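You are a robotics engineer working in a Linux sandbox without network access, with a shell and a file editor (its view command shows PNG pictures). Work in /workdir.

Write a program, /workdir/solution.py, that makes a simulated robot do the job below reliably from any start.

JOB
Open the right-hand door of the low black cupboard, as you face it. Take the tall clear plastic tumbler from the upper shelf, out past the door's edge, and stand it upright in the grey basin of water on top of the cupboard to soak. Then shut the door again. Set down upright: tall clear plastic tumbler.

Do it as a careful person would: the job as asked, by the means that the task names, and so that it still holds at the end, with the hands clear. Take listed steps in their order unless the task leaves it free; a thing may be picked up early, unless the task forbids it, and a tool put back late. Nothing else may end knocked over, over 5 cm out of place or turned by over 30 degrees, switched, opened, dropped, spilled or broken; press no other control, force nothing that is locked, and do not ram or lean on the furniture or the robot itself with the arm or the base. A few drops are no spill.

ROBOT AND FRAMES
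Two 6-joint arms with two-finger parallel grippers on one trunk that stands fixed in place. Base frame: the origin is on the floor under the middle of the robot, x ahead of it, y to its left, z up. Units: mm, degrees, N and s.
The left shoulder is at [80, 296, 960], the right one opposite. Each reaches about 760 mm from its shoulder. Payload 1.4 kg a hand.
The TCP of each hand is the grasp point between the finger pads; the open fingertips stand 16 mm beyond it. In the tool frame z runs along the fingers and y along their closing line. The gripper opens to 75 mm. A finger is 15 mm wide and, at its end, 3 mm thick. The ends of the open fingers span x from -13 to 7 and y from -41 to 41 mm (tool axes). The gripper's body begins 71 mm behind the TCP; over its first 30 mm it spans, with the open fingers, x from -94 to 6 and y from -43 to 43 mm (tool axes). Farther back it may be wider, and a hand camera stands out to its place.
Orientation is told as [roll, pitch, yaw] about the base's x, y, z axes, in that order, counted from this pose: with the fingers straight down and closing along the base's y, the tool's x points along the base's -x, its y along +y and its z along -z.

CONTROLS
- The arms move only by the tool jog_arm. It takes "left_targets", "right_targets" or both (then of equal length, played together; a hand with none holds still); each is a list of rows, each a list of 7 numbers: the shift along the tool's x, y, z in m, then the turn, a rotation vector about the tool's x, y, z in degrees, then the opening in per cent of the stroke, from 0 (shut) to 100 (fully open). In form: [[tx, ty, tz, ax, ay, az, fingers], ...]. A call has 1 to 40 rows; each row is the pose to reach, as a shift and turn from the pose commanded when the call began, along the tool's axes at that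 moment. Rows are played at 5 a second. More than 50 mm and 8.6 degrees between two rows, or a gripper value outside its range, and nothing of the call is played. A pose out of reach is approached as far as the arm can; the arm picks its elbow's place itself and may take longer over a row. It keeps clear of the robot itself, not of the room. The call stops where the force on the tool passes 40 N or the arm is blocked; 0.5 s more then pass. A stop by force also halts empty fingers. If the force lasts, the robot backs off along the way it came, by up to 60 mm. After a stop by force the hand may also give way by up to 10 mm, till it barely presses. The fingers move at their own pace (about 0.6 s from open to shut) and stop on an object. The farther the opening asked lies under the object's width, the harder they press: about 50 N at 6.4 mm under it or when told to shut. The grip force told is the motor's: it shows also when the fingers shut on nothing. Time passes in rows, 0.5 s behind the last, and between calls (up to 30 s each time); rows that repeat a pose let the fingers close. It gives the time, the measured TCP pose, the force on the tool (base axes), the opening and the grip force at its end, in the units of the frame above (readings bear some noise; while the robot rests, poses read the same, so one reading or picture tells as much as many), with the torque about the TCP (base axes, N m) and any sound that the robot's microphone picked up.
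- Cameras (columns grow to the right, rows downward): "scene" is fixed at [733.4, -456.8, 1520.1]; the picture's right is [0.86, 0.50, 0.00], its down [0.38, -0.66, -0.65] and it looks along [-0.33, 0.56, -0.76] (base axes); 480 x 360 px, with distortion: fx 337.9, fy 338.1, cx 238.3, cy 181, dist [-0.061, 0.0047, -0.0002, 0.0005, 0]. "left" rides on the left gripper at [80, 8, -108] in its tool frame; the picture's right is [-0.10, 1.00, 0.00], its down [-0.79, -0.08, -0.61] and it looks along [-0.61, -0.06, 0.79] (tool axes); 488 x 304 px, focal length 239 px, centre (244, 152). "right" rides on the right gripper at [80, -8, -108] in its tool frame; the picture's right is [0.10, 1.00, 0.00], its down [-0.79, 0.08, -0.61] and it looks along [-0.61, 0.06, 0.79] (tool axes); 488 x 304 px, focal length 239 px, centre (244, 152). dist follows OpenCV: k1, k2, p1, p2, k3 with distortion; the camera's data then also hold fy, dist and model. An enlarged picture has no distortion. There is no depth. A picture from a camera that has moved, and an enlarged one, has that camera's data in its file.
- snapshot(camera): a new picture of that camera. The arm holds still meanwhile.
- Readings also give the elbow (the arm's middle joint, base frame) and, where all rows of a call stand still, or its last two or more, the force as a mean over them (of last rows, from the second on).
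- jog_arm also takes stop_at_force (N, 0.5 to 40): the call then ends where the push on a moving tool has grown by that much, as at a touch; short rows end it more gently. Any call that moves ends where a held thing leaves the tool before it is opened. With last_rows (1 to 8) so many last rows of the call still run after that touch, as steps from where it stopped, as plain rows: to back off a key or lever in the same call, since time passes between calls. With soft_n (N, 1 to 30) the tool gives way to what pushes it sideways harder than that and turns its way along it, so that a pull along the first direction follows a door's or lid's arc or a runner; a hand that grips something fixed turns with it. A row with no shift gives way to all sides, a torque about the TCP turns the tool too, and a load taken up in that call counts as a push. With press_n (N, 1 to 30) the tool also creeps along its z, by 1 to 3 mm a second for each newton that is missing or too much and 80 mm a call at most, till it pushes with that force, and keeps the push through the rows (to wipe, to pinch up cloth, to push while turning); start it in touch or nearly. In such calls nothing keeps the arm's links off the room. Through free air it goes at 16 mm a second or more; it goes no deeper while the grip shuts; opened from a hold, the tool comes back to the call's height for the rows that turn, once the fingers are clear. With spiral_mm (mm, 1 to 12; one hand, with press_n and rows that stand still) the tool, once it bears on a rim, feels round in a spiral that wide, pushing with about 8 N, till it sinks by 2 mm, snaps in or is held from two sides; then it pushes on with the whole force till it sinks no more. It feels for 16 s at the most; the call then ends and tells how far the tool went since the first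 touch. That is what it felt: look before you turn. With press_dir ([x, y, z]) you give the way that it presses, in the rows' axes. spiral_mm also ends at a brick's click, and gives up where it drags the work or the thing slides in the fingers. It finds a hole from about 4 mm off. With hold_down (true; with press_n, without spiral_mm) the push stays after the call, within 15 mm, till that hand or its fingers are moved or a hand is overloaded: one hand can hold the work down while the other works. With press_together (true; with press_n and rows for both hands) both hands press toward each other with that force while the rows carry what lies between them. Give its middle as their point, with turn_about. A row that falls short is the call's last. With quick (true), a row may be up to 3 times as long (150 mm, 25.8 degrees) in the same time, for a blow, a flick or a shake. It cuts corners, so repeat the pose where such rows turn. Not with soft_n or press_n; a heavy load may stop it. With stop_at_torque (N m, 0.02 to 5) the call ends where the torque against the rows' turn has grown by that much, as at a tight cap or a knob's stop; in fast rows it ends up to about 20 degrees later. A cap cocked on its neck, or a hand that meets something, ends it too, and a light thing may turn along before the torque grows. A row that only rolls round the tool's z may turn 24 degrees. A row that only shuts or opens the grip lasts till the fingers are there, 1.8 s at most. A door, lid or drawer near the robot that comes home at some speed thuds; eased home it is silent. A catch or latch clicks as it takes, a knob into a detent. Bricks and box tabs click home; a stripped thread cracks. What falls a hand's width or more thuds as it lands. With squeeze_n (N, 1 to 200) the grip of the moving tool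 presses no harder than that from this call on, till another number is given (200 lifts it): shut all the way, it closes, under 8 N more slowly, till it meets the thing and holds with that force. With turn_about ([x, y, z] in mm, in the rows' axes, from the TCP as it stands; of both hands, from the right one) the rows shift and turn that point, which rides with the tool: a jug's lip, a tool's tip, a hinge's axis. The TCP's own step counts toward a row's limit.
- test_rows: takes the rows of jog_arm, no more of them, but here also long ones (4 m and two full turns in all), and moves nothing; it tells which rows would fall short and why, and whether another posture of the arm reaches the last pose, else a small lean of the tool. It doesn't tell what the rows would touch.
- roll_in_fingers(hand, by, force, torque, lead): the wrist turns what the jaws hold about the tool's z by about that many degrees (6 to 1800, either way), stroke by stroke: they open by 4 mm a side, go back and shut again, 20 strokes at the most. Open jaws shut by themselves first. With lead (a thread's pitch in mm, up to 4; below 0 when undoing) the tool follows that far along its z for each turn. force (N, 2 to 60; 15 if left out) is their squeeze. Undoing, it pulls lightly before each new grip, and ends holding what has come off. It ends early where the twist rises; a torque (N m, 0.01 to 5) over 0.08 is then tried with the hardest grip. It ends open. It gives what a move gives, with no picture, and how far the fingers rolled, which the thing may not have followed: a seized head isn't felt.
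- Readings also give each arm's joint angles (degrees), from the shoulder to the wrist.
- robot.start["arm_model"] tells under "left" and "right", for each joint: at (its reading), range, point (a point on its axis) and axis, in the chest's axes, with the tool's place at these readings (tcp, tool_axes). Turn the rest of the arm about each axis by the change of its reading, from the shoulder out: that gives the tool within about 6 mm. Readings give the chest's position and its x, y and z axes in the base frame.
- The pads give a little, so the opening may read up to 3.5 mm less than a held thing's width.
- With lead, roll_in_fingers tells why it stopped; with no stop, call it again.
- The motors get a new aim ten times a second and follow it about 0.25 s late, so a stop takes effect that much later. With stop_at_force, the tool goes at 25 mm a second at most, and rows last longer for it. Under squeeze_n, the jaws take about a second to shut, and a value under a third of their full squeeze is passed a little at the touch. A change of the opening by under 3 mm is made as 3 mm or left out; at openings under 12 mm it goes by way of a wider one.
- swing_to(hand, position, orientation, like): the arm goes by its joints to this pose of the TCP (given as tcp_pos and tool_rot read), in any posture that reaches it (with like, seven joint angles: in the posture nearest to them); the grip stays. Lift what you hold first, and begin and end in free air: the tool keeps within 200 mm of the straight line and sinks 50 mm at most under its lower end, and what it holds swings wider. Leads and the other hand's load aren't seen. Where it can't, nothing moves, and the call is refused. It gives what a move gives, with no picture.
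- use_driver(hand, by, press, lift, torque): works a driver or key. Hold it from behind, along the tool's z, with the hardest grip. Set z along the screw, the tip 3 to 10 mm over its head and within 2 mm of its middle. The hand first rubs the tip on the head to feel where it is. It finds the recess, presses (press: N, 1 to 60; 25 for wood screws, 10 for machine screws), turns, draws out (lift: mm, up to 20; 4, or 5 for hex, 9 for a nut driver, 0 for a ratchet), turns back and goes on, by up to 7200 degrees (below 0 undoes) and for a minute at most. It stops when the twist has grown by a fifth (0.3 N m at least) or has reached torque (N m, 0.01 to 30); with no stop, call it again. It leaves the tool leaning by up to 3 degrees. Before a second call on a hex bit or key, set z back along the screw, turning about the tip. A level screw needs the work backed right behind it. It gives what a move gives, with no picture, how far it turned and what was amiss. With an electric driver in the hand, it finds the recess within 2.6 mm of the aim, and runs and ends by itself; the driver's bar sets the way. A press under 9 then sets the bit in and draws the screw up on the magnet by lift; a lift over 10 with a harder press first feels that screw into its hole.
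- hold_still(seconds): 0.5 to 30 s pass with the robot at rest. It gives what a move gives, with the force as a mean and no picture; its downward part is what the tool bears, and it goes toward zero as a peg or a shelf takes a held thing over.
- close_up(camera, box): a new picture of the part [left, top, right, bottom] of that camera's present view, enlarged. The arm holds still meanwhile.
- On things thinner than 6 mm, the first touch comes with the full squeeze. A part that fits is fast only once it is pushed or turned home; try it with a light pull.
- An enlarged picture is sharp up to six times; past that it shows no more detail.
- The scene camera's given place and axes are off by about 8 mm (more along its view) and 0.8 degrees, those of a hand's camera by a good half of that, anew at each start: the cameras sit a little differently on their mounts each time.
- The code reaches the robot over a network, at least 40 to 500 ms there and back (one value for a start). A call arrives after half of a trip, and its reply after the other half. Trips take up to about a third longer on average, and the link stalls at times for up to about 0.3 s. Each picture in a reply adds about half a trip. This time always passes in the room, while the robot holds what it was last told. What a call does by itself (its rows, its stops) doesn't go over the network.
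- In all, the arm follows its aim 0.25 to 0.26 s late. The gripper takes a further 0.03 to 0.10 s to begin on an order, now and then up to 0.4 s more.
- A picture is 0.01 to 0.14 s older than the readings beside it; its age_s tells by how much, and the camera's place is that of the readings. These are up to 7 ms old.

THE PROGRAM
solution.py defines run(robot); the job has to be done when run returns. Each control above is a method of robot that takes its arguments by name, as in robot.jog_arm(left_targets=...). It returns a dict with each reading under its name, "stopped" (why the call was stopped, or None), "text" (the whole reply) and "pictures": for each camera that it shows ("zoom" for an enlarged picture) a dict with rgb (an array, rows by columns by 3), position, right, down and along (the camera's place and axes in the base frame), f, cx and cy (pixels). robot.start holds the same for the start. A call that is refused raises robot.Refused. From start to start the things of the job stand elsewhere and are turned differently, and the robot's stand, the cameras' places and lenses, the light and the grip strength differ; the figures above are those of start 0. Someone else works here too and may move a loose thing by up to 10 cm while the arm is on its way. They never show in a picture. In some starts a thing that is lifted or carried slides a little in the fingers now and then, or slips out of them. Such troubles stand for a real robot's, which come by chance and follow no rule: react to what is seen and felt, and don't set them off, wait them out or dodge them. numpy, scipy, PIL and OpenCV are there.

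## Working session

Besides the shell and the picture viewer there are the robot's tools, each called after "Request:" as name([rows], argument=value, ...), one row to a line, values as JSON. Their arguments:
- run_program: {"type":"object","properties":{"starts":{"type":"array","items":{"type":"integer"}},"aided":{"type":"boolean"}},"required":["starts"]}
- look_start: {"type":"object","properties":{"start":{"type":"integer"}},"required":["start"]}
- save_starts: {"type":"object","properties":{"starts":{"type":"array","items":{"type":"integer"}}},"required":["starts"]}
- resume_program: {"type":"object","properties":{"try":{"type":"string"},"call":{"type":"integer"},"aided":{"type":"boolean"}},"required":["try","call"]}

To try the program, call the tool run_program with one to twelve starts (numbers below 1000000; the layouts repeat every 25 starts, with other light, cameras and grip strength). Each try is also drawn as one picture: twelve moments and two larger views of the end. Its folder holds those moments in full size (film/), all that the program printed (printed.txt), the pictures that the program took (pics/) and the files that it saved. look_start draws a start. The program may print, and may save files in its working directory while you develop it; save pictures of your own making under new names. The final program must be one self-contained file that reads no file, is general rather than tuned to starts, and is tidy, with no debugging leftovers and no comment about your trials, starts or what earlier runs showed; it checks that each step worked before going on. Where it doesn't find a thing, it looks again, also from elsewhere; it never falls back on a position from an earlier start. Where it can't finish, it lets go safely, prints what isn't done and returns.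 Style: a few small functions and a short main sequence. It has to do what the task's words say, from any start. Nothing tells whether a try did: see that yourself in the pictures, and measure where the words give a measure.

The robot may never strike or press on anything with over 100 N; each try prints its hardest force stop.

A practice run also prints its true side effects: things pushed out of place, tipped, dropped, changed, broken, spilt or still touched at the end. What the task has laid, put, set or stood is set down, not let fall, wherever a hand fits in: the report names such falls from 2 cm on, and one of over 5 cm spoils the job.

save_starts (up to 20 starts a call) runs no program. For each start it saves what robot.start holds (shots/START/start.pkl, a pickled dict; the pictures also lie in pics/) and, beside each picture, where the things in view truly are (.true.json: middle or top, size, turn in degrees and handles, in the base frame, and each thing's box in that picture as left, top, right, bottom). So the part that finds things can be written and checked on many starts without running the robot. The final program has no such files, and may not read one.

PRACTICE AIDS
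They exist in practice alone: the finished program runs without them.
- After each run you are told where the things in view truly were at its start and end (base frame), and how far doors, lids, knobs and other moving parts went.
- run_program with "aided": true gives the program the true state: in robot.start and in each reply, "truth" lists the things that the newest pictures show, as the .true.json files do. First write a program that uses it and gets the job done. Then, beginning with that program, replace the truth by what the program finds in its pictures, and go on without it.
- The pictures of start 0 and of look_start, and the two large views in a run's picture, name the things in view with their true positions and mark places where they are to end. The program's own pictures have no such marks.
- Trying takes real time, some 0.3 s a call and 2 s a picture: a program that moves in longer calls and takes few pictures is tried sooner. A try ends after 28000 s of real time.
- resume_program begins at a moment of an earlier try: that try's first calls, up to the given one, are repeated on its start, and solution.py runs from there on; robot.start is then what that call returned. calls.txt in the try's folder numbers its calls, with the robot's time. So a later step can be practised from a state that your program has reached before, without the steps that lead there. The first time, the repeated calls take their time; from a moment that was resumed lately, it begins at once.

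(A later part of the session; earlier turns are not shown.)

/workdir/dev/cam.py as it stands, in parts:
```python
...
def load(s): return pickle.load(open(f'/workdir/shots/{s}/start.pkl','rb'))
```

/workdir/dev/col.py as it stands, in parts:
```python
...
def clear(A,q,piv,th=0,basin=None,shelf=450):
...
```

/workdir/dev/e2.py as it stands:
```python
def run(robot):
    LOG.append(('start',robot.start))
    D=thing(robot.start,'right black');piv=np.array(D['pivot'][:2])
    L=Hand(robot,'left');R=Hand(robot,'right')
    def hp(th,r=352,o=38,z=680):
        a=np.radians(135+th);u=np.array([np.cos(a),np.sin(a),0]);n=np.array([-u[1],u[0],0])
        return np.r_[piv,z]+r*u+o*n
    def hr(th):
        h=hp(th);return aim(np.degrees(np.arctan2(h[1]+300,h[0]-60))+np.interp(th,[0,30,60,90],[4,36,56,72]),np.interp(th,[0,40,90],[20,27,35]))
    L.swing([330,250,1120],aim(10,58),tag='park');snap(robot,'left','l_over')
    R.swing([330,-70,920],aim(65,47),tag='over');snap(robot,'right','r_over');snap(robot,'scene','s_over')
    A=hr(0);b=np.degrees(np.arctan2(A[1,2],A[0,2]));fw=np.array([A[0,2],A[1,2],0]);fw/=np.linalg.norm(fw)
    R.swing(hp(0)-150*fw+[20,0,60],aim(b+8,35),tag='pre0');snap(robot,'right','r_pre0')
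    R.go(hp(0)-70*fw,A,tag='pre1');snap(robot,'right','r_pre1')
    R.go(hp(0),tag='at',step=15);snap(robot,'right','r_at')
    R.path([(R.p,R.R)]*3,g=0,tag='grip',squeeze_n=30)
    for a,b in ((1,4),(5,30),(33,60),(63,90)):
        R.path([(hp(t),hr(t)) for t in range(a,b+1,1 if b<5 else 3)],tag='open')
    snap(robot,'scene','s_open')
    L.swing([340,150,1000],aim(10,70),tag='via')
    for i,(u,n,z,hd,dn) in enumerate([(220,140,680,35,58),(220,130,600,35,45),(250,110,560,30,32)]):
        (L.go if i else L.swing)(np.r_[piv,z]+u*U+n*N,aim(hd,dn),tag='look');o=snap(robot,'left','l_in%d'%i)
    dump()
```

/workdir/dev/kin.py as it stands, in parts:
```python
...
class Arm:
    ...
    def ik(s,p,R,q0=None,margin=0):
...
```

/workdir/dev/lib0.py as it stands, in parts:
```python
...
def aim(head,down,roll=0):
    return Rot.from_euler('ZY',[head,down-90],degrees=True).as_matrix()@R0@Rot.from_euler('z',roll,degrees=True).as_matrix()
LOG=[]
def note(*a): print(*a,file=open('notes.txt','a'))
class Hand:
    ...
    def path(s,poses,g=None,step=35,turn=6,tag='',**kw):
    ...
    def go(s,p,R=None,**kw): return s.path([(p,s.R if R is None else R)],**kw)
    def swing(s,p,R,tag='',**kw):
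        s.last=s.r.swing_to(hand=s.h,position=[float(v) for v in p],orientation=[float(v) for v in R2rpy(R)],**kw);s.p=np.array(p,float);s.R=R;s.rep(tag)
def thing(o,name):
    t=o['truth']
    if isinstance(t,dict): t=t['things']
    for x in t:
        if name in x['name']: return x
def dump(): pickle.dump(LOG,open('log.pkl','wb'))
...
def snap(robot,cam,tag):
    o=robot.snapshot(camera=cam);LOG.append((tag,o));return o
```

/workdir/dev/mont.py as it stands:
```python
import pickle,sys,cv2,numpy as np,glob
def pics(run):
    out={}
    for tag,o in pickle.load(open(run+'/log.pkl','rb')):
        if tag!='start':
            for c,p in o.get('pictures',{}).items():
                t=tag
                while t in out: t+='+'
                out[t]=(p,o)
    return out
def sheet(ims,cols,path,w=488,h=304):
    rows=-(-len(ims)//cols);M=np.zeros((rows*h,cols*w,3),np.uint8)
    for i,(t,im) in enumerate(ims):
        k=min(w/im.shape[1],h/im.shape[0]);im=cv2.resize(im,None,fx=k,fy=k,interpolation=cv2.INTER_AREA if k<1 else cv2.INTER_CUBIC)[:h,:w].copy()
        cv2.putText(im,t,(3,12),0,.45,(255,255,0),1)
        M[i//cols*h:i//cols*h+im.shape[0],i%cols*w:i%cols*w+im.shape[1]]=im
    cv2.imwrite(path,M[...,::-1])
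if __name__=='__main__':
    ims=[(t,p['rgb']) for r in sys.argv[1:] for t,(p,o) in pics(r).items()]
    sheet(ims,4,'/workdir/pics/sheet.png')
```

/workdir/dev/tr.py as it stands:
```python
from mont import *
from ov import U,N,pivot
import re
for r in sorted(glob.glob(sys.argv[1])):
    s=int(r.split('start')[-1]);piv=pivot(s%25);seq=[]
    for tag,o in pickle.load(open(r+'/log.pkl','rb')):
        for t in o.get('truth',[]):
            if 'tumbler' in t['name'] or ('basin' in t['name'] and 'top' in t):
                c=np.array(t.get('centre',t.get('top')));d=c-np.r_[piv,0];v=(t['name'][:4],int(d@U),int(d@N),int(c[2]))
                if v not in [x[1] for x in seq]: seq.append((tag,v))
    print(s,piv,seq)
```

View /workdir/pics/sheet.png

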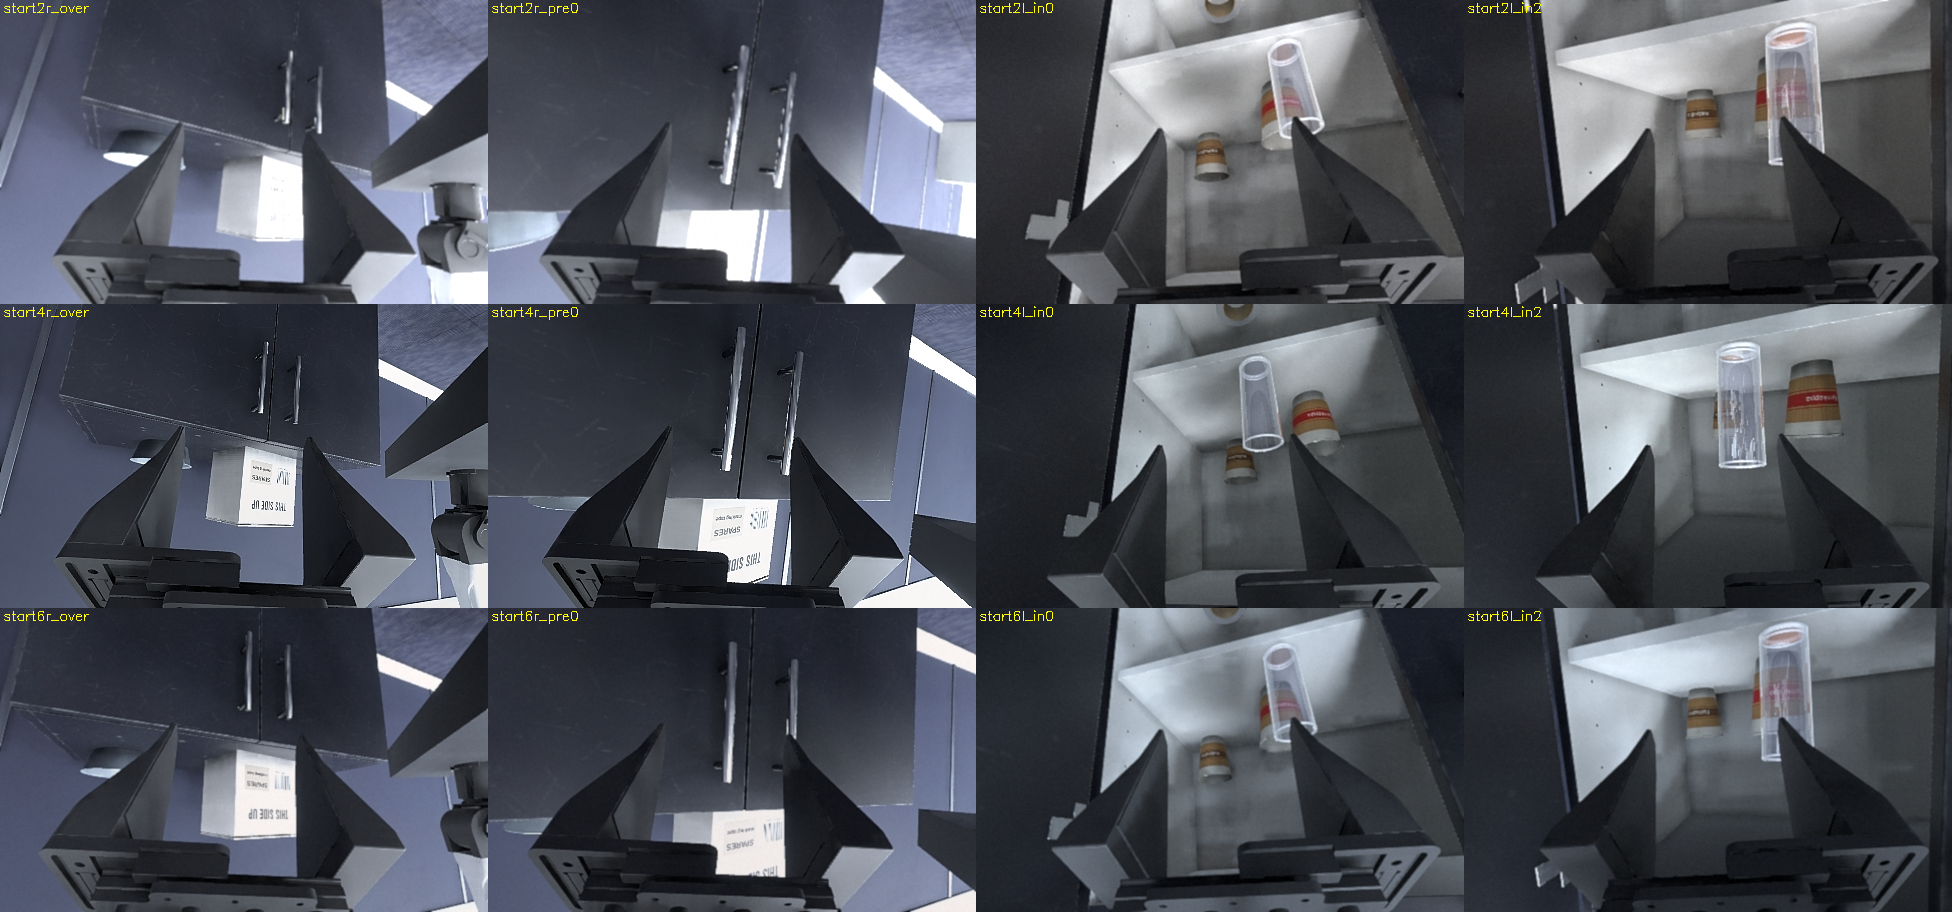

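```bash
cd /workdir/dev; cat > an4.py <<'E'
from col import *
st=pickle.load(open('../shots/0/start.pkl','rb'))
L=Arm(st,'left');np.set_printoptions(precision=0,suppress=True,linewidth=200)
print('max horizontal reach from base axis')
for dn in (10,15,20,25,30,35):
    o=''
    for z in (885,905,985):
        q=[0,60,60,0,90,0]
        for r in range(600,800,5):
            q,e=L.ik(np.array([60+r,300,z]),aim(0,dn),q)
            if e>1:break
            qq=q
        o+=' z%d:%d %s'%(z,r-5,qq[1:4])
    print(dn,o)
print('pick, best heading per pitch')
for piv in [(598,77),(633,112),(633,41),(704,41),(704,-29),(775,-29)]:
  for u,n in ((300,-62),(240,-62),(160,-62),(350,-62),(250,-150)):
    t=np.r_[piv,549]+u*U+n*N;o=''
    for dn in (15,20,25,30):
        best=(-99,'','',0)
        for hd in range(0,75,5):
            cs=[]
            for back in (0,100):
                p=t+np.array([-np.cos(np.radians(hd))*back,-np.sin(np.radians(hd))*back,back*.2])
                q,e=L.ik(p,aim(hd,dn),[10,70,120,-40,90,0],margin=3)
                cs.append(clear(L,q,piv,88) if e<1 else (-99,'',''))
            c=min(cs)
            if c[0]>best[0]:best=(*c,hd)
        o+='%-28s'%('%d %s/%s h%d'%best)
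    print(piv,u,n,o)
E
python3 an4.py
```

```text
max horizontal reach from base axis
10  z885:765 [87. 17. -4.] z905:765 [87. 14. -1.] z985:750 [71. 27.  2.]
15  z885:755 [83. 22.  0.] z905:755 [85. 14.  7.] z985:740 [73. 19. 13.]
20  z885:745 [85. 14. 12.] z905:740 [77. 25.  8.] z985:725 [71. 18. 21.]
25  z885:730 [79. 22. 14.] z905:725 [74. 26. 14.] z985:705 [65. 26. 24.]
30  z885:715 [78. 20. 22.] z905:710 [74. 24. 23.] z985:690 [69. 14. 37.]
35  z885:695 [73. 27. 26.] z905:695 [77. 14. 34.] z985:665 [61. 26. 38.]
pick, best heading per pitch
(598, 77) 300 -62 50 plat/upper h60           55 plat/upper h60           58 ldoor/fing h60           56 ldoor/plate h50          
(598, 77) 240 -62 49 plat/upper h55           55 plat/upper h60           59 plat/upper h60           61 plat/upper h50           
(598, 77) 160 -62 42 plat/upper h45           49 plat/upper h45           54 plat/upper h45           57 plat/upper h40           
(598, 77) 350 -62 11 ldoor/fing h60           13 ldoor/fing h65           14 ldoor/fing h70           15 ldoor/fing h70           
(598, 77) 250 -150 16 top/fore h50             10 top/fore h50             2 top/fore h45              -7 top/fore h45             
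(633, 112) 300 -62 49 plat/upper h65           55 plat/upper h70           59 plat/upper h70           59 top/fore h65             
(633, 112) 240 -62 47 plat/upper h60           52 plat/upper h60           56 plat/upper h60           60 plat/upper h55           
(633, 112) 160 -62 39 plat/upper h50           46 plat/upper h45           51 plat/upper h40           54 plat/upper h35           
(633, 112) 350 -62 15 ldoor/fing h70           15 ldoor/fing h70           14 ldoor/fing h70           15 ldoor/fing h70           
(633, 112) 250 -150 26 shelf/cam h45            24 top/fore h50             14 top/fore h45             5 top/fore h45              
(633, 41) 300 -62 49 plat/upper h55           56 plat/upper h60           58 ldoor/fing h60           58 ldoor/fing h55           
(633, 41) 240 -62 47 plat/upper h55           52 plat/upper h55           56 plat/upper h50           59 plat/upper h45           
(633, 41) 160 -62 35 plat/upper h20           44 plat/upper h15           50 plat/upper h25           54 plat/upper h20           
(633, 41) 350 -62 11 ldoor/fing h60           12 ldoor/fing h60           14 ldoor/fing h65           15 ldoor/fing h70           
(633, 41) 250 -150 24 top/fore h50             16 top/fore h45             6 top/fore h45              -3 top/fore h45             
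(704, 41) 300 -62 45 plat/upper h60           49 plat/upper h55           53 plat/upper h50           57 plat/upper h55           
(704, 41) 240 -62 37 plat/upper h25           44 plat/upper h35           49 plat/upper h30           53 plat/upper h20           
(704, 41) 160 -62 27 plat/upper h10           37 plat/upper h0            43 plat/upper h0            46 plat/upper h5            
(704, 41) 350 -62 13 ldoor/fing h65           14 ldoor/fing h70           14 ldoor/fing h70           15 ldoor/fing h70           
(704, 41) 250 -150 26 shelf/cam h40            34 top/fore h40             23 top/fore h45             12 top/fore h35             
(704, -29) 300 -62 42 plat/upper h50           49 plat/upper h45           52 ldoor/plate h45          55 plat/upper h50           
(704, -29) 240 -62 33 plat/upper h20           41 plat/upper h20           48 plat/upper h20           52 plat/upper h25           
(704, -29) 160 -62 22 plat/upper h0            30 plat/upper h0            36 plat/upper h0            40 plat/upper h0            
(704, -29) 350 -62 10 ldoor/fing h55           12 ldoor/fing h60           14 ldoor/plate h60          15 ldoor/plate h65          
(704, -29) 250 -150 24 plat/upper h35           25 top/fore h45             14 top/fore h45             3 top/fore h35              
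(775, -29) 300 -62 30 plat/upper h30           37 plat/upper h35           42 plat/upper h40           46 plat/upper h40           
(775, -29) 240 -62 22 plat/upper h10           28 plat/upper h15           34 plat/upper h15           39 plat/upper h15           
(775, -29) 160 -62 -99 / h0                    -99 / h0                    -99 / h0                    -99 / h0                    
(775, -29) 350 -62 11 ldoor/fing h60           12 ldoor/fing h60           14 ldoor/plate h60          15 ldoor/plate h65          
(775, -29) 250 -150 -99 / h0                    -26 ldoor/w5 h10            -11 ldoor/w5 h15            -10 ldoor/fore h15          
```

```bash
cd /workdir/dev; python3 - <<'E'
from mont import *
ims=[]
for r,t,b in [('006_start2','l_in0',(250,20,380,170)),('006_start4','l_in2',(210,20,340,170)),('006_start6','l_in1',(250,10,380,160)),('006_start5','l_in2',(230,20,360,170)),('006_start1','l_in1',(130,90,260,240)),('006_start1','l_in1',(270,90,400,240)),('006_start4','r_over',(220,10,350,160)),('006_start6','r_pre0',(200,25,330,175))]:
    P=pics('../runs/'+r)
    ims+=[(r[4:]+t,P[t][0]['rgb'][b[1]:b[3],b[0]:b[2]])]
sheet(ims,4,'/workdir/pics/sheet.png',390,450)
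E
```

```text
(no output)
```

View /workdir/pics/sheet.png

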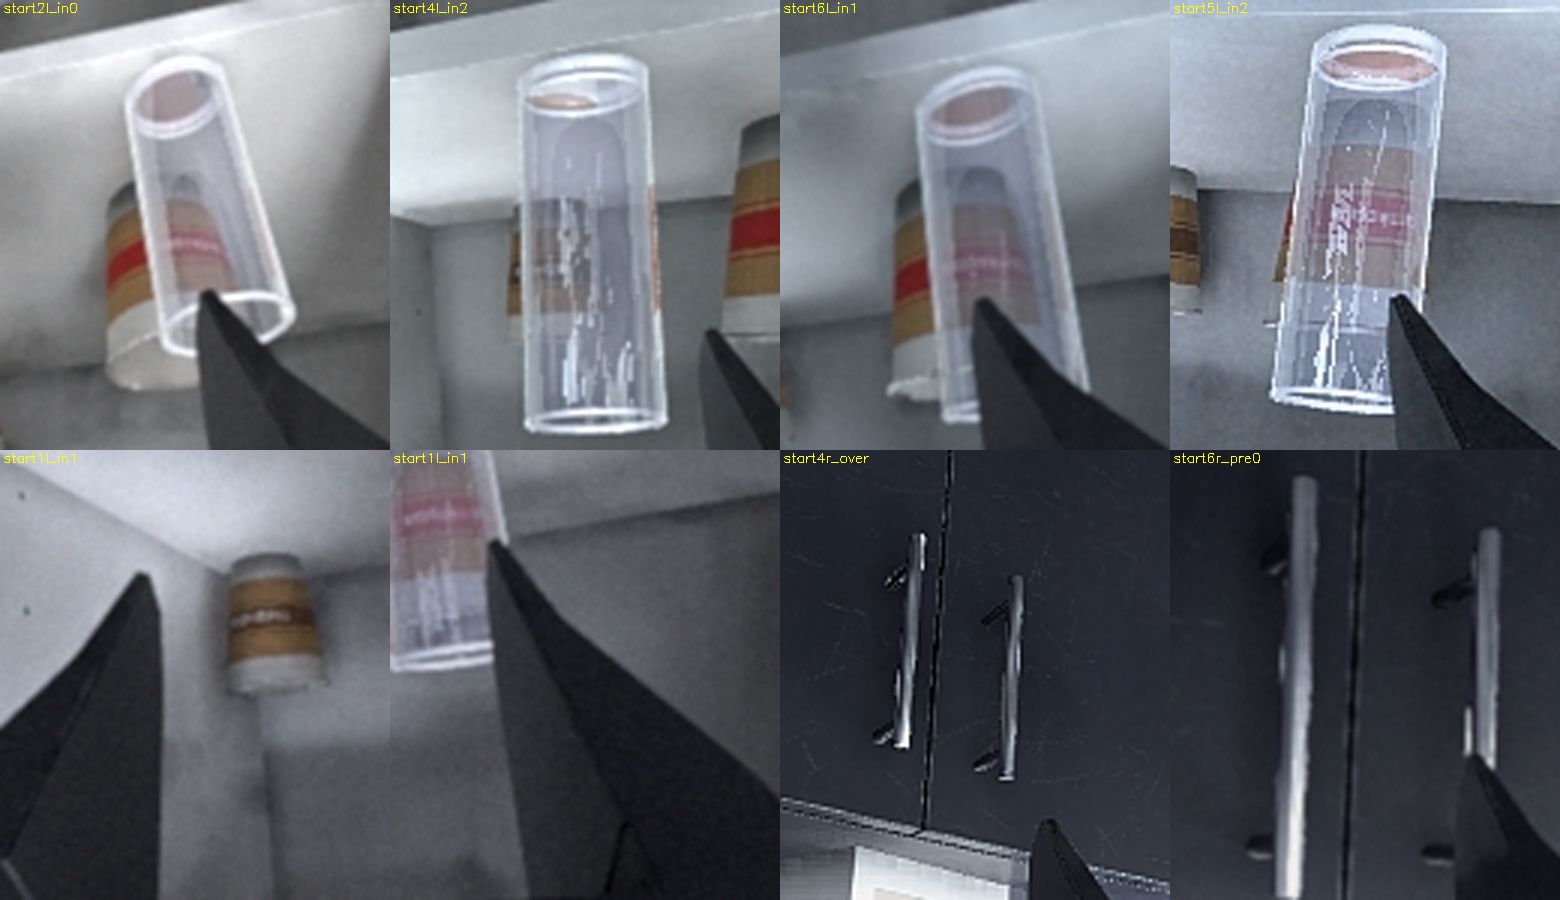

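```bash
cd /workdir/dev; cat > an5.py <<'E'
from col import *
st=pickle.load(open('../shots/0/start.pkl','rb'))
L=Arm(st,'left');np.set_printoptions(precision=0,suppress=True,linewidth=200)
def dirv(h): return np.array([np.cos(np.radians(h)),np.sin(np.radians(h)),0])
def bear(p): return np.degrees(np.arctan2(p[1]-300,p[0]-60))
def check(W,piv,q,basin=None):
    out=[]
    for (a,ha,da),(b,hb,db) in zip(W,W[1:]):
        worst=(999,);mg=999;em=0
        for t in np.linspace(0,1,9):
            q,e=L.ik(a+(b-a)*t,aim(ha+(hb-ha)*t,da+(db-da)*t),q)
            worst=min(worst,clear(L,q,piv,88,basin));m=np.minimum(q-L.rng[:,0],L.rng[:,1]-q)
            if m.min()<mg: mg=m.min();j=m.argmin()+1
            em=max(em,e)
        out.append('%d %s/%s m%d(j%d)%s'%(*worst,mg,j,' E%d'%em if em>1 else ''))
    return out
dn=20
for piv in [(598,77),(633,112),(633,41),(704,41),(704,-29),(775,-29)]:
  for u,n in ((340,-62),(280,-62),(190,-62)):
    t=np.r_[piv,553]+u*U+n*N
    hd=np.clip(bear(t)+50,10,55) if u<310 else 50
    o=t-dirv(hd)*(70-n)/np.cos(np.radians(hd-45))+[0,0,25]
    top=np.r_[o[:2],1000]
    W=[(t,hd,dn),(o,hd,dn),(np.r_[o[:2],780],hd,dn),(top,bear(top)+25,dn)]
    print(piv,u,'h%d'%hd,o,check(W,piv,[20,70,120,-40,130,40]))
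E
python3 an5.py
```

```text
(598, 77) 340 h50 [316. 260. 578.] ['14 ldoor/fing m0(j4)', '26 plat/w5 m18(j5)', '9 plat/cam m13(j3)']
(598, 77) 280 h52 [363. 213. 578.] ['54 plat/upper m12(j6)', '66 top/tip m12(j6)', '52 plat/cam m12(j6)']
(598, 77) 190 h44 [413. 163. 578.] ['52 plat/upper m18(j5)', '65 plat/upper m18(j5)', '68 top/tip m18(j5)']
(633, 112) 340 h50 [351. 295. 578.] ['14 ldoor/fing m0(j4)', '27 plat/w5 m20(j5)', '50 plat/cam m13(j3)']
(633, 112) 280 h55 [402. 244. 578.] ['52 plat/upper m18(j5)', '64 top/tip m18(j5)', '64 top/tip m18(j5)']
(633, 112) 190 h48 [455. 191. 578.] ['50 plat/upper m18(j5)', '64 plat/upper m18(j5)', '68 top/tip m18(j5)']
(633, 41) 340 h50 [351. 224. 578.] ['14 ldoor/fing m16(j4)', '63 plat/grip m18(j5)', '40 plat/cam m18(j5)']
(633, 41) 280 h47 [390. 185. 578.] ['53 plat/upper m18(j5)', '66 plat/upper m18(j5)', '69 top/tip m18(j5)']
(633, 41) 190 h40 [442. 133. 578.] ['49 plat/upper m18(j5)', '63 plat/upper m18(j5)', '65 top/tip m18(j5)']
(704, 41) 340 h50 [422. 224. 578.] ['14 ldoor/fing m18(j5)', '64 ldoor/tip m18(j5)', '62 ldoor/tip m18(j5)']
(704, 41) 280 h47 [461. 185. 578.] ['49 plat/upper m18(j5)', '63 plat/upper m18(j5)', '69 top/tip m18(j5)']
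(704, 41) 190 h41 [515. 131. 578.] ['34 plat/upper m15(j2)', '56 plat/upper m20(j5)', '66 top/tip m20(j5)']
(704, -29) 340 h50 [422. 154. 578.] ['14 ldoor/fing m18(j5)', '61 plat/upper m18(j5)', '61 ldoor/tip m18(j5)']
(704, -29) 280 h39 [448. 128. 578.] ['48 plat/upper m19(j5)', '63 plat/upper m19(j5)', '65 top/tip m19(j5)']
(704, -29) 190 h34 [503.  73. 578.] ['26 plat/upper m12(j2)', '54 plat/upper m21(j5)', '62 top/tip m21(j5)']
(775, -29) 340 h50 [493. 154. 578.] ['14 ldoor/fing m18(j5)', '56 plat/upper m18(j5)', '62 ldoor/tip m18(j5)']
(775, -29) 280 h41 [521. 126. 578.] ['30 plat/upper m14(j2)', '55 plat/upper m21(j5)', '66 top/tip m21(j5)']
(775, -29) 190 h36 [577.  70. 578.] ['1 plat/upper m0(j2) E62', '29 plat/upper m15(j2)', '63 top/tip m23(j5)']
```

```bash
cd /workdir/dev; python3 - <<'E'
s=open('e2.py').read()
i=s.index("    for i,(u,n,z,hd,dn)")
s=s[:i]+'''    def dirv(h): return np.array([np.cos(np.radians(h)),np.sin(np.radians(h)),0])
    def bear(p): return np.degrees(np.arctan2(p[1]-300,p[0]-60))
    Z=np.array([0,0,1.])
    L.swing(np.r_[piv,630]+250*U+140*N,aim(35,48),tag='look');o=snap(robot,'left','l_in0')
    dn=20
    def tum(): return np.r_[thing(o,'tumbler')['centre'][:2],553]
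    t=tum();hd=np.clip(bear(t)+50,10,52);f=dirv(hd)
    L.go(t-130*f+15*Z,aim(hd,30),tag='a');o=snap(robot,'left','l_in1');t=tum()
    L.go(t-70*f,aim(hd,dn),tag='b');o=snap(robot,'left','l_in2');t=tum()
    L.go(t-35*f,tag='c',step=15);o=snap(robot,'left','l_in3');t=tum()
    L.go(t,tag='at',step=12);o=snap(robot,'left','l_at')
    L.path([(L.p,L.R)],g=0,tag='grip',squeeze_n=20)
    L.go(t+20*Z,tag='lift',step=10);o=snap(robot,'left','l_lift')
    out=t-150*f+25*Z;top=np.r_[out[:2],1010]
    L.path([(out,L.R),(np.r_[out[:2],780],L.R),(top,aim(bear(top)+25,dn))],tag='up');snap(robot,'left','l_top');o=snap(robot,'scene','s_top')
    b=np.array(thing(o,'basin').get('top') or thing(o,'basin')['centre']);b[2]=804+104;hb=bear(b);fb=dirv(hb)
    L.go(np.r_[(b-200*fb)[:2],1010],aim(hb+25,50),tag='lb0');snap(robot,'left','l_b0')
    L.go(np.r_[(b-110*fb)[:2],990],aim(hb+25,45),tag='lb1');snap(robot,'left','l_b1')
    L.go(b-20*fb+75*Z,aim(hb,dn),tag='hover');snap(robot,'left','l_hover');snap(robot,'scene','s_hover')
    L.go(b+25*Z,tag='in',step=15);snap(robot,'left','l_inb')
    for k in range(6):
        L.go(L.p-7*Z,tag='down')
    snap(robot,'left','l_down')
    L.path([(L.p,L.R)],g=100,tag='rel');snap(robot,'left','l_rel')
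    L.path([(b-70*fb+20*Z,L.R),(b-200*fb+100*Z,aim(hb,45))],tag='back');snap(robot,'left','l_back')
    L.swing([330,250,1120],aim(10,58),tag='park')
    for a,b in ((87,60),(57,30),(27,6),(5,0),(-1,-1)):
        R.path([(hp(t),hr(t)) for t in range(a,b-1,-1 if a<6 else -3)],tag='close');note(R.last['text'].split('chest axes')[0][:0],[l for l in R.last['text'].split('\\n') if 'sound' in l or 'hear' in l])
    R.path([(R.p,R.R)],g=60,tag='open')
    R.go(hp(0)-80*fw,tag='away');snap(robot,'right','r_end')
    dump()
'''
open('e3.py','w').write(s)
E
cat lib0.py e3.py > ../solution.py
```

```text
(no output)
```

Request:
run_program(starts=[7,8,9], aided=true)

```text
start 7: the program ran to its end; ended at 81 s after 63 calls; force stops 1, the hardest at 52 N; side effects: tall glass tipped; paper cup tipped; paper cup was pushed out of place; picture: runs/007_start7/film.png
truly, at the start (base frame, mm): right black cupboard door middle [499.0, 189.0, 441.0], turned to 0.0 degrees (shut 0.0, open 108.0); water basin top [628.0, 238.0, 804.0], turned -126.0 degrees; carton front flap middle [397.0, 466.0, 998.0], turned to -0.0 degrees (shut 0.0, open 200.0); carton right flap middle [467.0, 434.0, 994.0], turned to -0.0 degrees (shut 0.0, open 200.0); spares carton middle [431.0, 488.0, 896.0], turned -57.0 degrees; carton back flap middle [465.0, 510.0, 998.0], turned to -0.0 degrees (shut 0.0, open 200.0); water basin middle [628.0, 238.0, 829.0], turned -126.0 degrees
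truly, at the end (base frame, mm): right black cupboard door middle [499.0, 189.0, 441.0], turned to -0.0 degrees (shut 0.0, open 108.0); water basin top [628.0, 238.0, 804.0], turned -126.0 degrees; carton front flap middle [397.0, 466.0, 998.0], turned to -0.0 degrees (shut 0.0, open 200.0); carton right flap middle [467.0, 434.0, 994.0], turned to -0.0 degrees (shut 0.0, open 200.0); carton back flap middle [465.0, 510.0, 998.0], turned to -0.0 degrees (shut 0.0, open 200.0); water basin middle [628.0, 238.0, 829.0], turned -126.0 degrees; spares carton middle [431.0, 488.0, 896.0], turned -57.0 degrees; left black cupboard door middle [217.0, 470.0, 441.0], turned to -0.0 degrees (shut 0.0, open 108.0)
truly, parts that move: right black cupboard door turns from 0 (shut) to 108 (open) degrees: 0 at the start, 0 to 87.4 on the way, -0 at the end; carton front flap turns from 0 (shut) to 200 (open) degrees: -0 at the start, -0 to -0 on the way, -0 at the end; carton right flap turns from 0 (shut) to 200 (open) degrees: -0 at the start, -0 to -0 on the way, -0 at the end; carton back flap turns from 0 (shut) to 200 (open) degrees: -0 at the start, -0 to -0 on the way, -0 at the end; left black cupboard door turns from 0 (shut) to 108 (open) degrees: 0 at the start, 0 to 0 on the way, -0 at the end

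start 8: the program ran to its end; ended at 70 s after 63 calls; force stops 0; side effects: none; picture: runs/007_start8/film.png
truly, at the start (base frame, mm): right black cupboard door middle [463.0, 224.0, 441.0], turned to 0.0 degrees (shut 0.0, open 108.0); water basin top [584.0, 351.0, 804.0], turned 68.0 degrees; carton front flap middle [362.0, 501.0, 998.0], turned to -0.0 degrees (shut 0.0, open 200.0); carton right flap middle [431.0, 469.0, 994.0], turned to -0.0 degrees (shut 0.0, open 200.0); spares carton middle [396.0, 523.0, 896.0], turned -57.0 degrees; carton back flap middle [430.0, 546.0, 998.0], turned to -0.0 degrees (shut 0.0, open 200.0); water basin middle [584.0, 351.0, 829.0], turned 68.0 degrees
truly, at the end (base frame, mm): right black cupboard door middle [463.0, 224.0, 441.0], turned to 0.0 degrees (shut 0.0, open 108.0); tall tumbler middle [598.0, 352.0, 874.0], turned 66.0 degrees; water basin top [584.0, 351.0, 804.0], turned 68.0 degrees; carton right flap middle [431.0, 469.0, 994.0], turned to -0.0 degrees (shut 0.0, open 200.0); carton front flap middle [362.0, 501.0, 998.0], turned to -0.0 degrees (shut 0.0, open 200.0); carton back flap middle [430.0, 546.0, 998.0], turned to -0.0 degrees (shut 0.0, open 200.0); water basin middle [584.0, 351.0, 829.0], turned 68.0 degrees; spares carton middle [396.0, 523.0, 896.0], turned -57.0 degrees; left black cupboard door middle [181.0, 506.0, 441.0], turned to -0.0 degrees (shut 0.0, open 108.0)
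truly, parts that move: right black cupboard door turns from 0 (shut) to 108 (open) degrees: 0 at the start, 0 to 90.3 on the way, 0 at the end; carton front flap turns from 0 (shut) to 200 (open) degrees: -0 at the start, -0 to -0 on the way, -0 at the end; carton right flap turns from 0 (shut) to 200 (open) degrees: -0 at the start, -0 to -0 on the way, -0 at the end; carton back flap turns from 0 (shut) to 200 (open) degrees: -0 at the start, -0 to -0 on the way, -0 at the end; left black cupboard door turns from 0 (shut) to 108 (open) degrees: 0 at the start, 0 to 0 on the way, -0 at the end

start 9: the program ran to its end; ended at 80 s after 63 calls; force stops 0; side effects: none; picture: runs/007_start9/film.png
truly, at the start (base frame, mm): right black cupboard door middle [569.0, 118.0, 441.0], turned to 0.0 degrees (shut 0.0, open 108.0); water basin top [780.0, 234.0, 804.0], turned 21.0 degrees; carton front flap middle [468.0, 395.0, 998.0], turned to -0.0 degrees (shut 0.0, open 200.0); carton right flap middle [537.0, 363.0, 994.0], turned to -0.0 degrees (shut 0.0, open 200.0); carton left flap middle [467.0, 472.0, 994.0], turned to -0.0 degrees (shut 0.0, open 200.0); spares carton middle [502.0, 417.0, 896.0], turned -57.0 degrees; carton back flap middle [536.0, 439.0, 998.0], turned to -0.0 degrees (shut 0.0, open 200.0)
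truly, at the end (base frame, mm): right black cupboard door middle [569.0, 118.0, 441.0], turned to 0.0 degrees (shut 0.0, open 108.0); tall tumbler middle [772.0, 229.0, 874.0], turned -82.0 degrees; water basin top [781.0, 234.0, 804.0], turned 20.0 degrees; carton front flap middle [468.0, 395.0, 998.0], turned to -0.0 degrees (shut 0.0, open 200.0); carton right flap middle [537.0, 363.0, 994.0], turned to -0.0 degrees (shut 0.0, open 200.0); carton left flap middle [467.0, 472.0, 994.0], turned to -0.0 degrees (shut 0.0, open 200.0); carton back flap middle [536.0, 439.0, 998.0], turned to -0.0 degrees (shut 0.0, open 200.0); spares carton middle [502.0, 417.0, 896.0], turned -57.0 degrees; left black cupboard door middle [287.0, 400.0, 441.0], turned to 0.0 degrees (shut 0.0, open 108.0); water basin middle [781.0, 234.0, 829.0], turned 20.0 degrees
truly, parts that move: right black cupboard door turns from 0 (shut) to 108 (open) degrees: 0 at the start, 0 to 88.3 on the way, 0 at the end; carton front flap turns from 0 (shut) to 200 (open) degrees: -0 at the start, -0 to -0 on the way, -0 at the end; carton right flap turns from 0 (shut) to 200 (open) degrees: -0 at the start, -0 to -0 on the way, -0 at the end; carton left flap turns from 0 (shut) to 200 (open) degrees: -0 at the start, -0 to -0 on the way, -0 at the end; carton back flap turns from 0 (shut) to 200 (open) degrees: -0 at the start, -0 to -0 on the way, -0 at the end; left black cupboard door turns from 0 (shut) to 108 (open) degrees: 0 at the start, 0 to 0 on the way, 0 at the end
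```

```bash
cd /workdir/dev; python3 - <<'E'
from mont import *
ims=[]
P=pics('../runs/007_start7');ims+=[('7'+t,P[t][0]['rgb']) for t in ('l_in0','l_in1','l_in2','l_in3')]
P=pics('../runs/007_start8');ims+=[('8'+t,P[t][0]['rgb']) for t in ('l_in1','l_in2','l_at','l_top','l_b0','l_b1','l_hover','l_inb','l_down','l_back','s_hover','r_end')]
sheet(ims,4,'/workdir/pics/sheet.png')
E
python3 tr.py '../runs/007*7' | cut -c1-600; sed -n '12,60p' ../runs/007_start8/notes.txt | sed 's/ q .*stop/ /' | cut -c1-150
```

```text
7 [633.  42.] [('start', ('wate', 142, -135, 804)), ('s_open', ('tall', 359, -62, 519)), ('grip', ('tall', 358, -68, 520)), ('lift', ('tall', 365, -98, 521)), ('l_lift', ('tall', 376, -132, 504)), ('up', ('tall', 468, -102, 476))]
look t 23.6 left cmd [322. 155. 630.] err [ 2.2 -2.   1.2] [-0.4 -0.3  0.3] F [0.4, 0.5, 0.9] w 74.9 0.0  None []
a t 25.4 left cmd [345. 305. 568.] err [ 4.5 -3.4  2.9] [-0.8 -0.2 -0.4] F [0.9, -1.8, 3.2] w 74.9 0.2  None []
b t 26.8 left cmd [382. 352. 553.] err [ 4.4 -0.6  3. ] [-0.3 -0.3 -0.2] F [0.0, -3.7, 4.1] w 74.9 0.0  None []
c t 28.3 left cmd [403. 379. 553.] err [ 2.8 -0.9  2.9] [-0.2 -0.2 -0.1] F [0.5, -1.6, 1.5] w 74.9 0.1  None []
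at t 29.7 left cmd [425. 407. 553.] err [ 1.4 -0.2  2.6] [-0.  -0.2  0.4] F [-1.8, -1.2, 0.9] w 74.9 0.1  None []
grip t 32.1 left cmd [425. 407. 553.] err [1.4 0.  1.7] [0.  0.2 0.1] F [-0.1, -0.8, 0.8] w 55.7 16.1  None []
lift t 33.2 left cmd [425. 407. 573.] err [-5.1 -0.8 -5.4] [0.1 1.3 0. ] F [-1.5, 0.1, -3.7] w 55.7 17.0  None []
up t 37.6 left cmd [ 333.  289. 1010.] err [-1.2 -0.5 -6.9] [ 0.3  0.8 -0.1] F [0.0, 0.2, -4.0] w 55.4 16.9  None []
lb0 t 39.8 left cmd [ 385.  332. 1010.] err [-2.4 -0.7 -2. ] [ 0.3  0.2 -0.3] F [-4.1, 0.7, -3.9] w 55.4 17.0  None []
lb1 t 41.2 left cmd [475. 340. 990.] err [-5.3 -3.8 -4.6] [-0.5  0.9 -0.2] F [-7.0, 0.1, -3.7] w 55.4 16.3  None []
hover t 43.3 left cmd [564. 349. 983.] err [-2.9 -0.4 -1.2] [-0.3  0.6  0.3] F [-3.3, -1.3, 0.7] w 55.4 17.1  None []
in t 45.1 left cmd [584. 351. 933.] err [-4.2 -0.7 -3.6] [-0.3  0.9  0.2] F [-3.2, -1.1, 1.9] w 55.4 16.7  None []
down t 46.2 left cmd [584. 351. 926.] err [-1.  -1.4 -0.1] [-0.3  0.3  0.1] F [-0.5, 0.3, 1.9] w 55.4 16.3  None []
down t 47.0 left cmd [584. 351. 919.] err [-0.1 -0.9  1.3] [-0.2  0.1  0.1] F [0.3, 0.0, 3.1] w 55.4 17.3  None []
down t 47.9 left cmd [584. 351. 912.] err [ 0.4 -0.3  3.6] [-0.2 -0.2  0.2] F [0.0, -0.8, 2.0] w 55.4 17.3  None []
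down t 48.7 left cmd [584. 351. 905.] err [ 2.7 -0.3  9.7] [-0.1 -1.3  0.1] F [-1.1, 0.3, 3.9] w 55.4 17.2  None []
down t 49.6 left cmd [584. 351. 898.] err [ 5.5 -0.3 16.6] [ 0.  -2.6  0.2] F [0.6, 0.4, 2.7] w 55.4 16.5  None []
down t 50.4 left cmd [584. 351. 891.] err [ 8.4  0.6 23.3] [ 0.1 -3.8  0.2] F [-0.1, -0.5, 4.3] w 55.4 17.0  None []
rel t 51.8 left cmd [584. 351. 891.] err [ 4.8 -0.2 17. ] [ 0.  -2.7  0.2] F [-1.9, -0.6, 3.0] w 74.4 0.1  None []
back t 54.3 left cmd [ 385.  332. 1008.] err [-1.6  0.6 -6.3] [0.1 0.6 0.2] F [-2.6, -1.8, -4.3] w 74.4 0.1  None []
park t 55.8 left cmd [ 330.  250. 1120.] err [-1.1  0.1 -2. ] [-0.3  0.1 -0.1] F [-3.6, 2.9, -6.0] w 74.4 0.0  None []
close t 58.4 right cmd [268. -51. 680.] err [ 5.8 -3.1 -1.6] [-1.1 -4.1  0.2] F [-0.8, -2.2, 2.8] w 12.2 28.1  None []
 []
close t 61.0 right cmd [248. 131. 680.] err [-2.   3.1  3.3] [ 0.9 -4.   2. ] F [-3.3, -2.0, 5.3] w 12.0 30.8  None []
 []
close t 63.3 right cmd [301. 269. 680.] err [-4.8  4.9  7.4] [ 0.  -3.8  2.4] F [-4.5, -5.6, 6.3] w 12.0 30.7  None []
 []
close t 65.1 right cmd [322. 299. 680.] err [-4.5  6.   8.4] [-0.3 -3.6  2.4] F [-2.8, -3.0, 3.4] w 12.0 30.7  None []
 []
close t 65.9 right cmd [326. 304. 680.] err [-5.1  5.4  8.3] [-0.4 -3.6  2.2] F [-6.8, -9.0, 7.3] w 12.0 30.2  None []
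 ['heard: click']
open t 67.8 right cmd [326. 304. 680.] err [-5.8  6.8  9.5] [-0.4 -4.3  2.5] F [-1.2, -0.8, -0.3] w 44.9 0.0  None []
away t 69.1 right cmd [295. 224. 680.] err [ 1.7 -2.6 -8. ] [-1.1 -3.7  2.5] F [1.3, 4.4, -6.1] w 44.9 0.1  None []
```

View /workdir/pics/sheet.png

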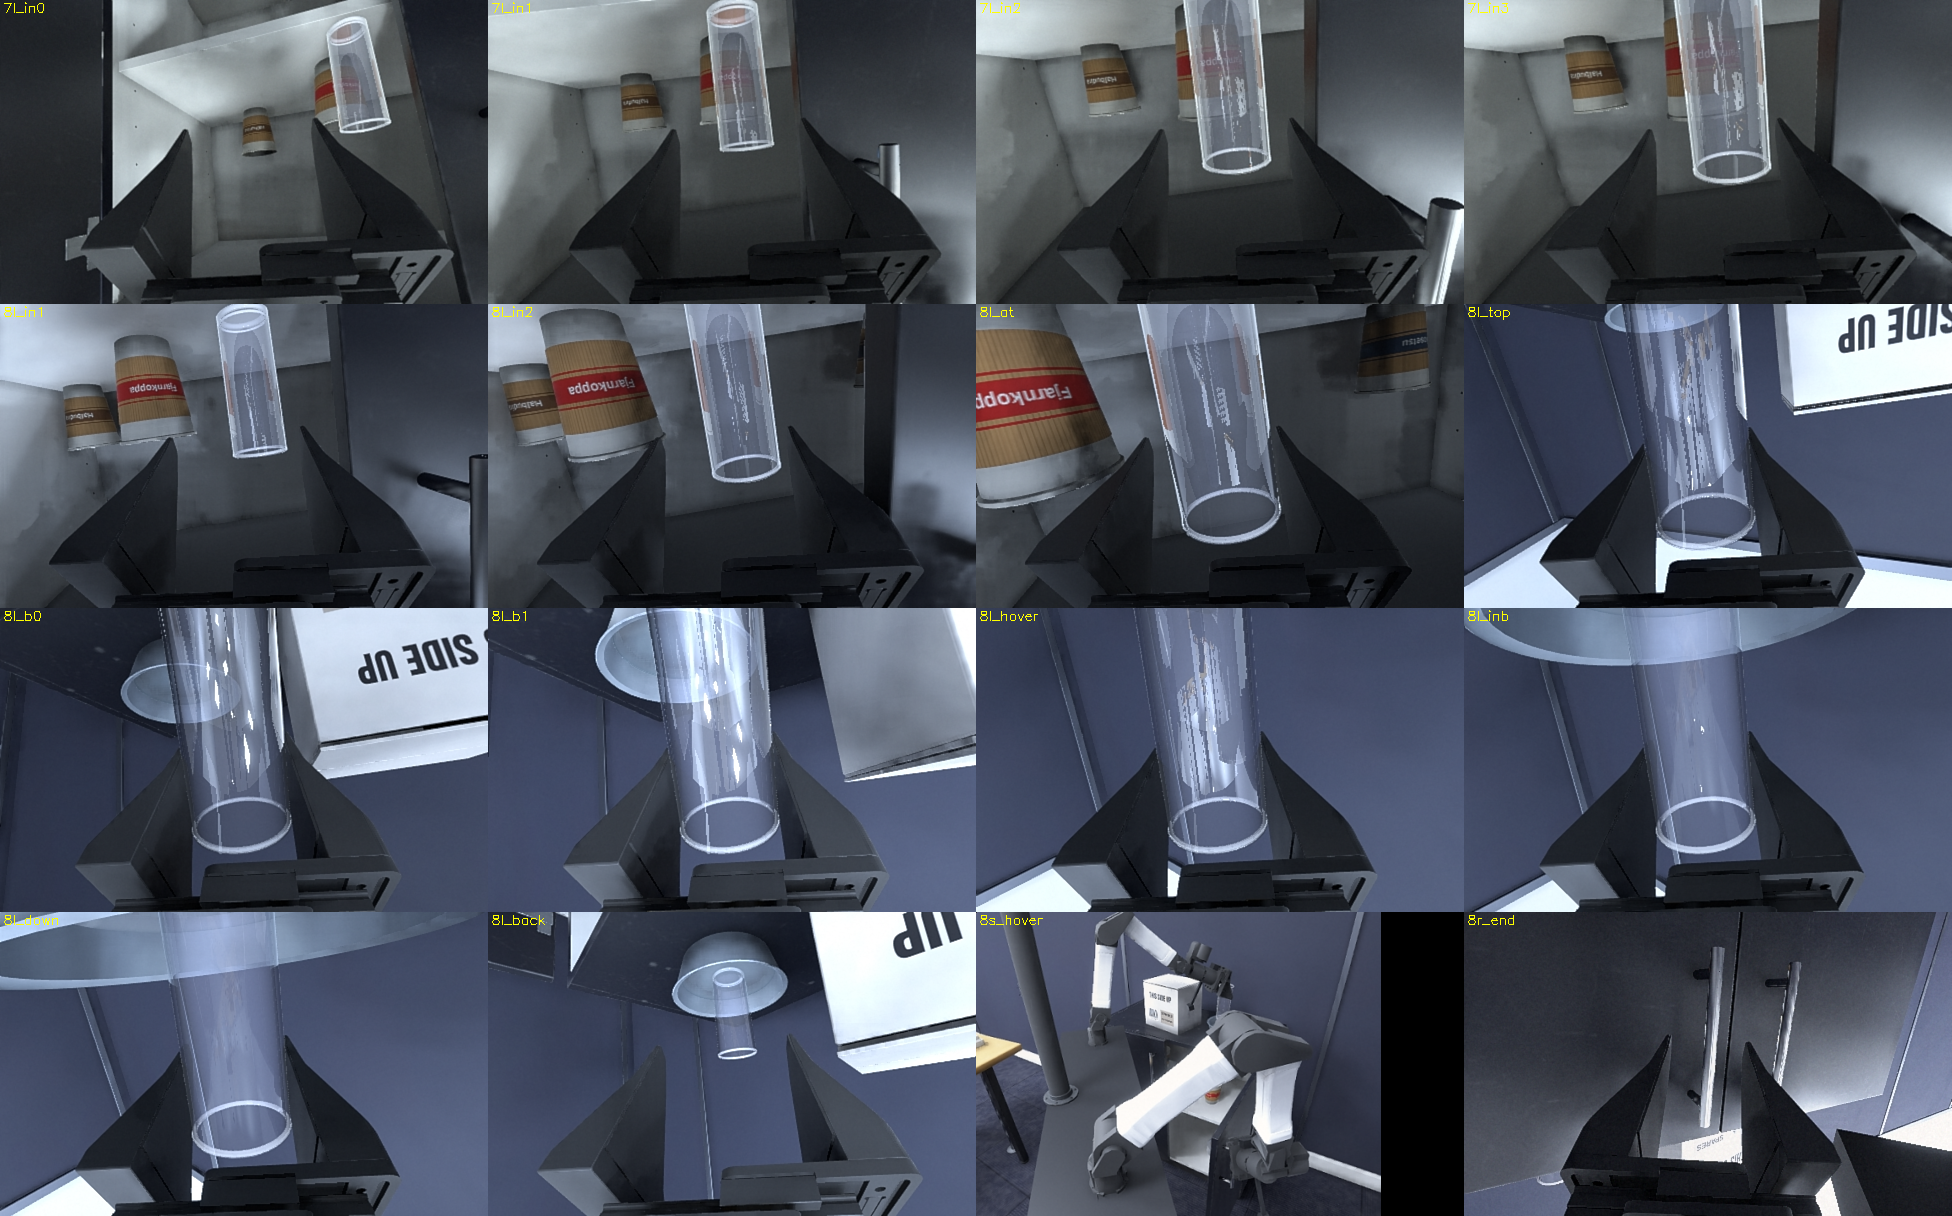

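```bash
cd /workdir/dev; sed -n '12,20p' ../runs/007_start7/notes.txt | cut -c1-330; python3 - <<'E'
from mont import *
ims=[]
P=pics('../runs/007_start7');ims+=[('7'+t,(255*(P[t][0]['rgb']/255)**.6).astype(np.uint8)) for t in ('l_in3','l_at')]
sheet(ims,2,'/workdir/pics/sheet.png',732,456)
E
cat > e4.py <<'E'
def run(robot):
    R=Hand(robot,'right');L=Hand(robot,'left')
    c=robot.start['pictures']['scene']
    from itertools import count
    def zoom(p,tag,h=50):
        X=np.array([c['right'],c['down'],c['along']])@(p-c['position']);u=c['cx']+c['f']*X[0]/X[2];v=c['cy']+c['f']*X[1]/X[2]
        o=robot.close_up(camera='scene',box=[int(u-h*4/3),int(v-h),int(u+h*4/3),int(v+h)]);LOG.append((tag,o))
    p=np.array([400,0,1000.])
    for i,(hd,dn) in enumerate([(0,20),(-50,20),(45,40)]):
        R.swing(p,aim(hd,dn));zoom(p-90*R.R[:,2]-20*R.R[:,0],'z%d'%i,85)
    R.go(R.p,g=0);snap(robot,'right','shut')
    dump()
E
cat lib0.py e4.py > ../solution.py
```

```text
look t 26.6 left cmd [357. 120. 630.] err [ 1.2 -1.6  1. ] [-0.5  0.1 -0. ] F [0.1, 0.4, 1.9] w 75.0 0.0 q [43.8, 57.9, 0.0, 120.1, -8.2, 130.5, 75.1] stop None []
a t 28.8 left cmd [343. 238. 568.] err [ 1.3 -1.6  2.4] [-0.3  0.5 -0.6] F [-2.4, -0.4, 5.5] w 75.0 0.1 q [37.2, 77.2, 0.0, 120.4, -19.7, 149.5, 87.3] stop None []
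b t 30.3 left cmd [380. 285. 553.] err [ 2.9 -0.8  1.4] [-0.8 -0.1 -0.4] F [-0.4, -3.0, 3.4] w 75.0 0.0 q [28.1, 88.3, 0.0, 116.8, -51.0, 157.0, 62.9] stop None []
c t 32.0 left cmd [401. 312. 553.] err [  1.3 -10.9   4.5] [-0.  -1.2 -1. ] F [-6.8, -8.1, 0.9] w 74.8 0.0 q [23.2, 90.4, 0.0, 116.1, -65.0, 155.0, 49.8] stop None []
at t 33.8 left cmd [423. 340. 553.] err [-22.7 -38.    2.5] [ 1.9 -0.2 -2.8] F [-1.6, -4.2, 0.0] w 74.9 0.0 q [23.6, 92.2, 0.0, 115.9, -69.1, 155.4, 45.1] stop stopped in row 3 (left hand): the force on the tool passed its limit at 52 N (the readings are from after the stop); the commanded pose is now the measured one []
grip t 39.5 left cmd [400. 302. 556.] err [ 0.9  2.8 -1.2] [-0.3  0.7 -0.2] F [-0.6, 0.8, -0.2] w 0.9 0.1 q [22.8, 92.2, 0.0, 115.9, -69.4, 154.3, 44.2] stop None []
lift t 41.3 left cmd [423. 340. 573.] err [-4.1  4.5 -4.8] [-0.1  1.1  0.2] F [0.2, -1.7, -2.2] w 0.9 0.2 q [13.8, 91.4, 0.0, 117.4, -80.6, 148.1, 31.8] stop None []
up t 46.0 left cmd [ 331.  222. 1010.] err [ 5.9  5.6 -2. ] [-0.1  0.5 -0.1] F [-0.8, -0.9, -2.8] w 0.9 0.0 q [34.2, -40.2, 0.0, 148.6, 8.7, 129.7, 18.2] stop None []
lb0 t 48.7 left cmd [ 429.  260. 1010.] err [ 5.   5.5 -0.6] [ 0.1  0.4 -0.6] F [-5.3, 1.0, -4.2] w 0.9 0.1 q [10.8, -1.0, 0.0, 104.5, 40.6, 108.2, 23.0] stop None []
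```

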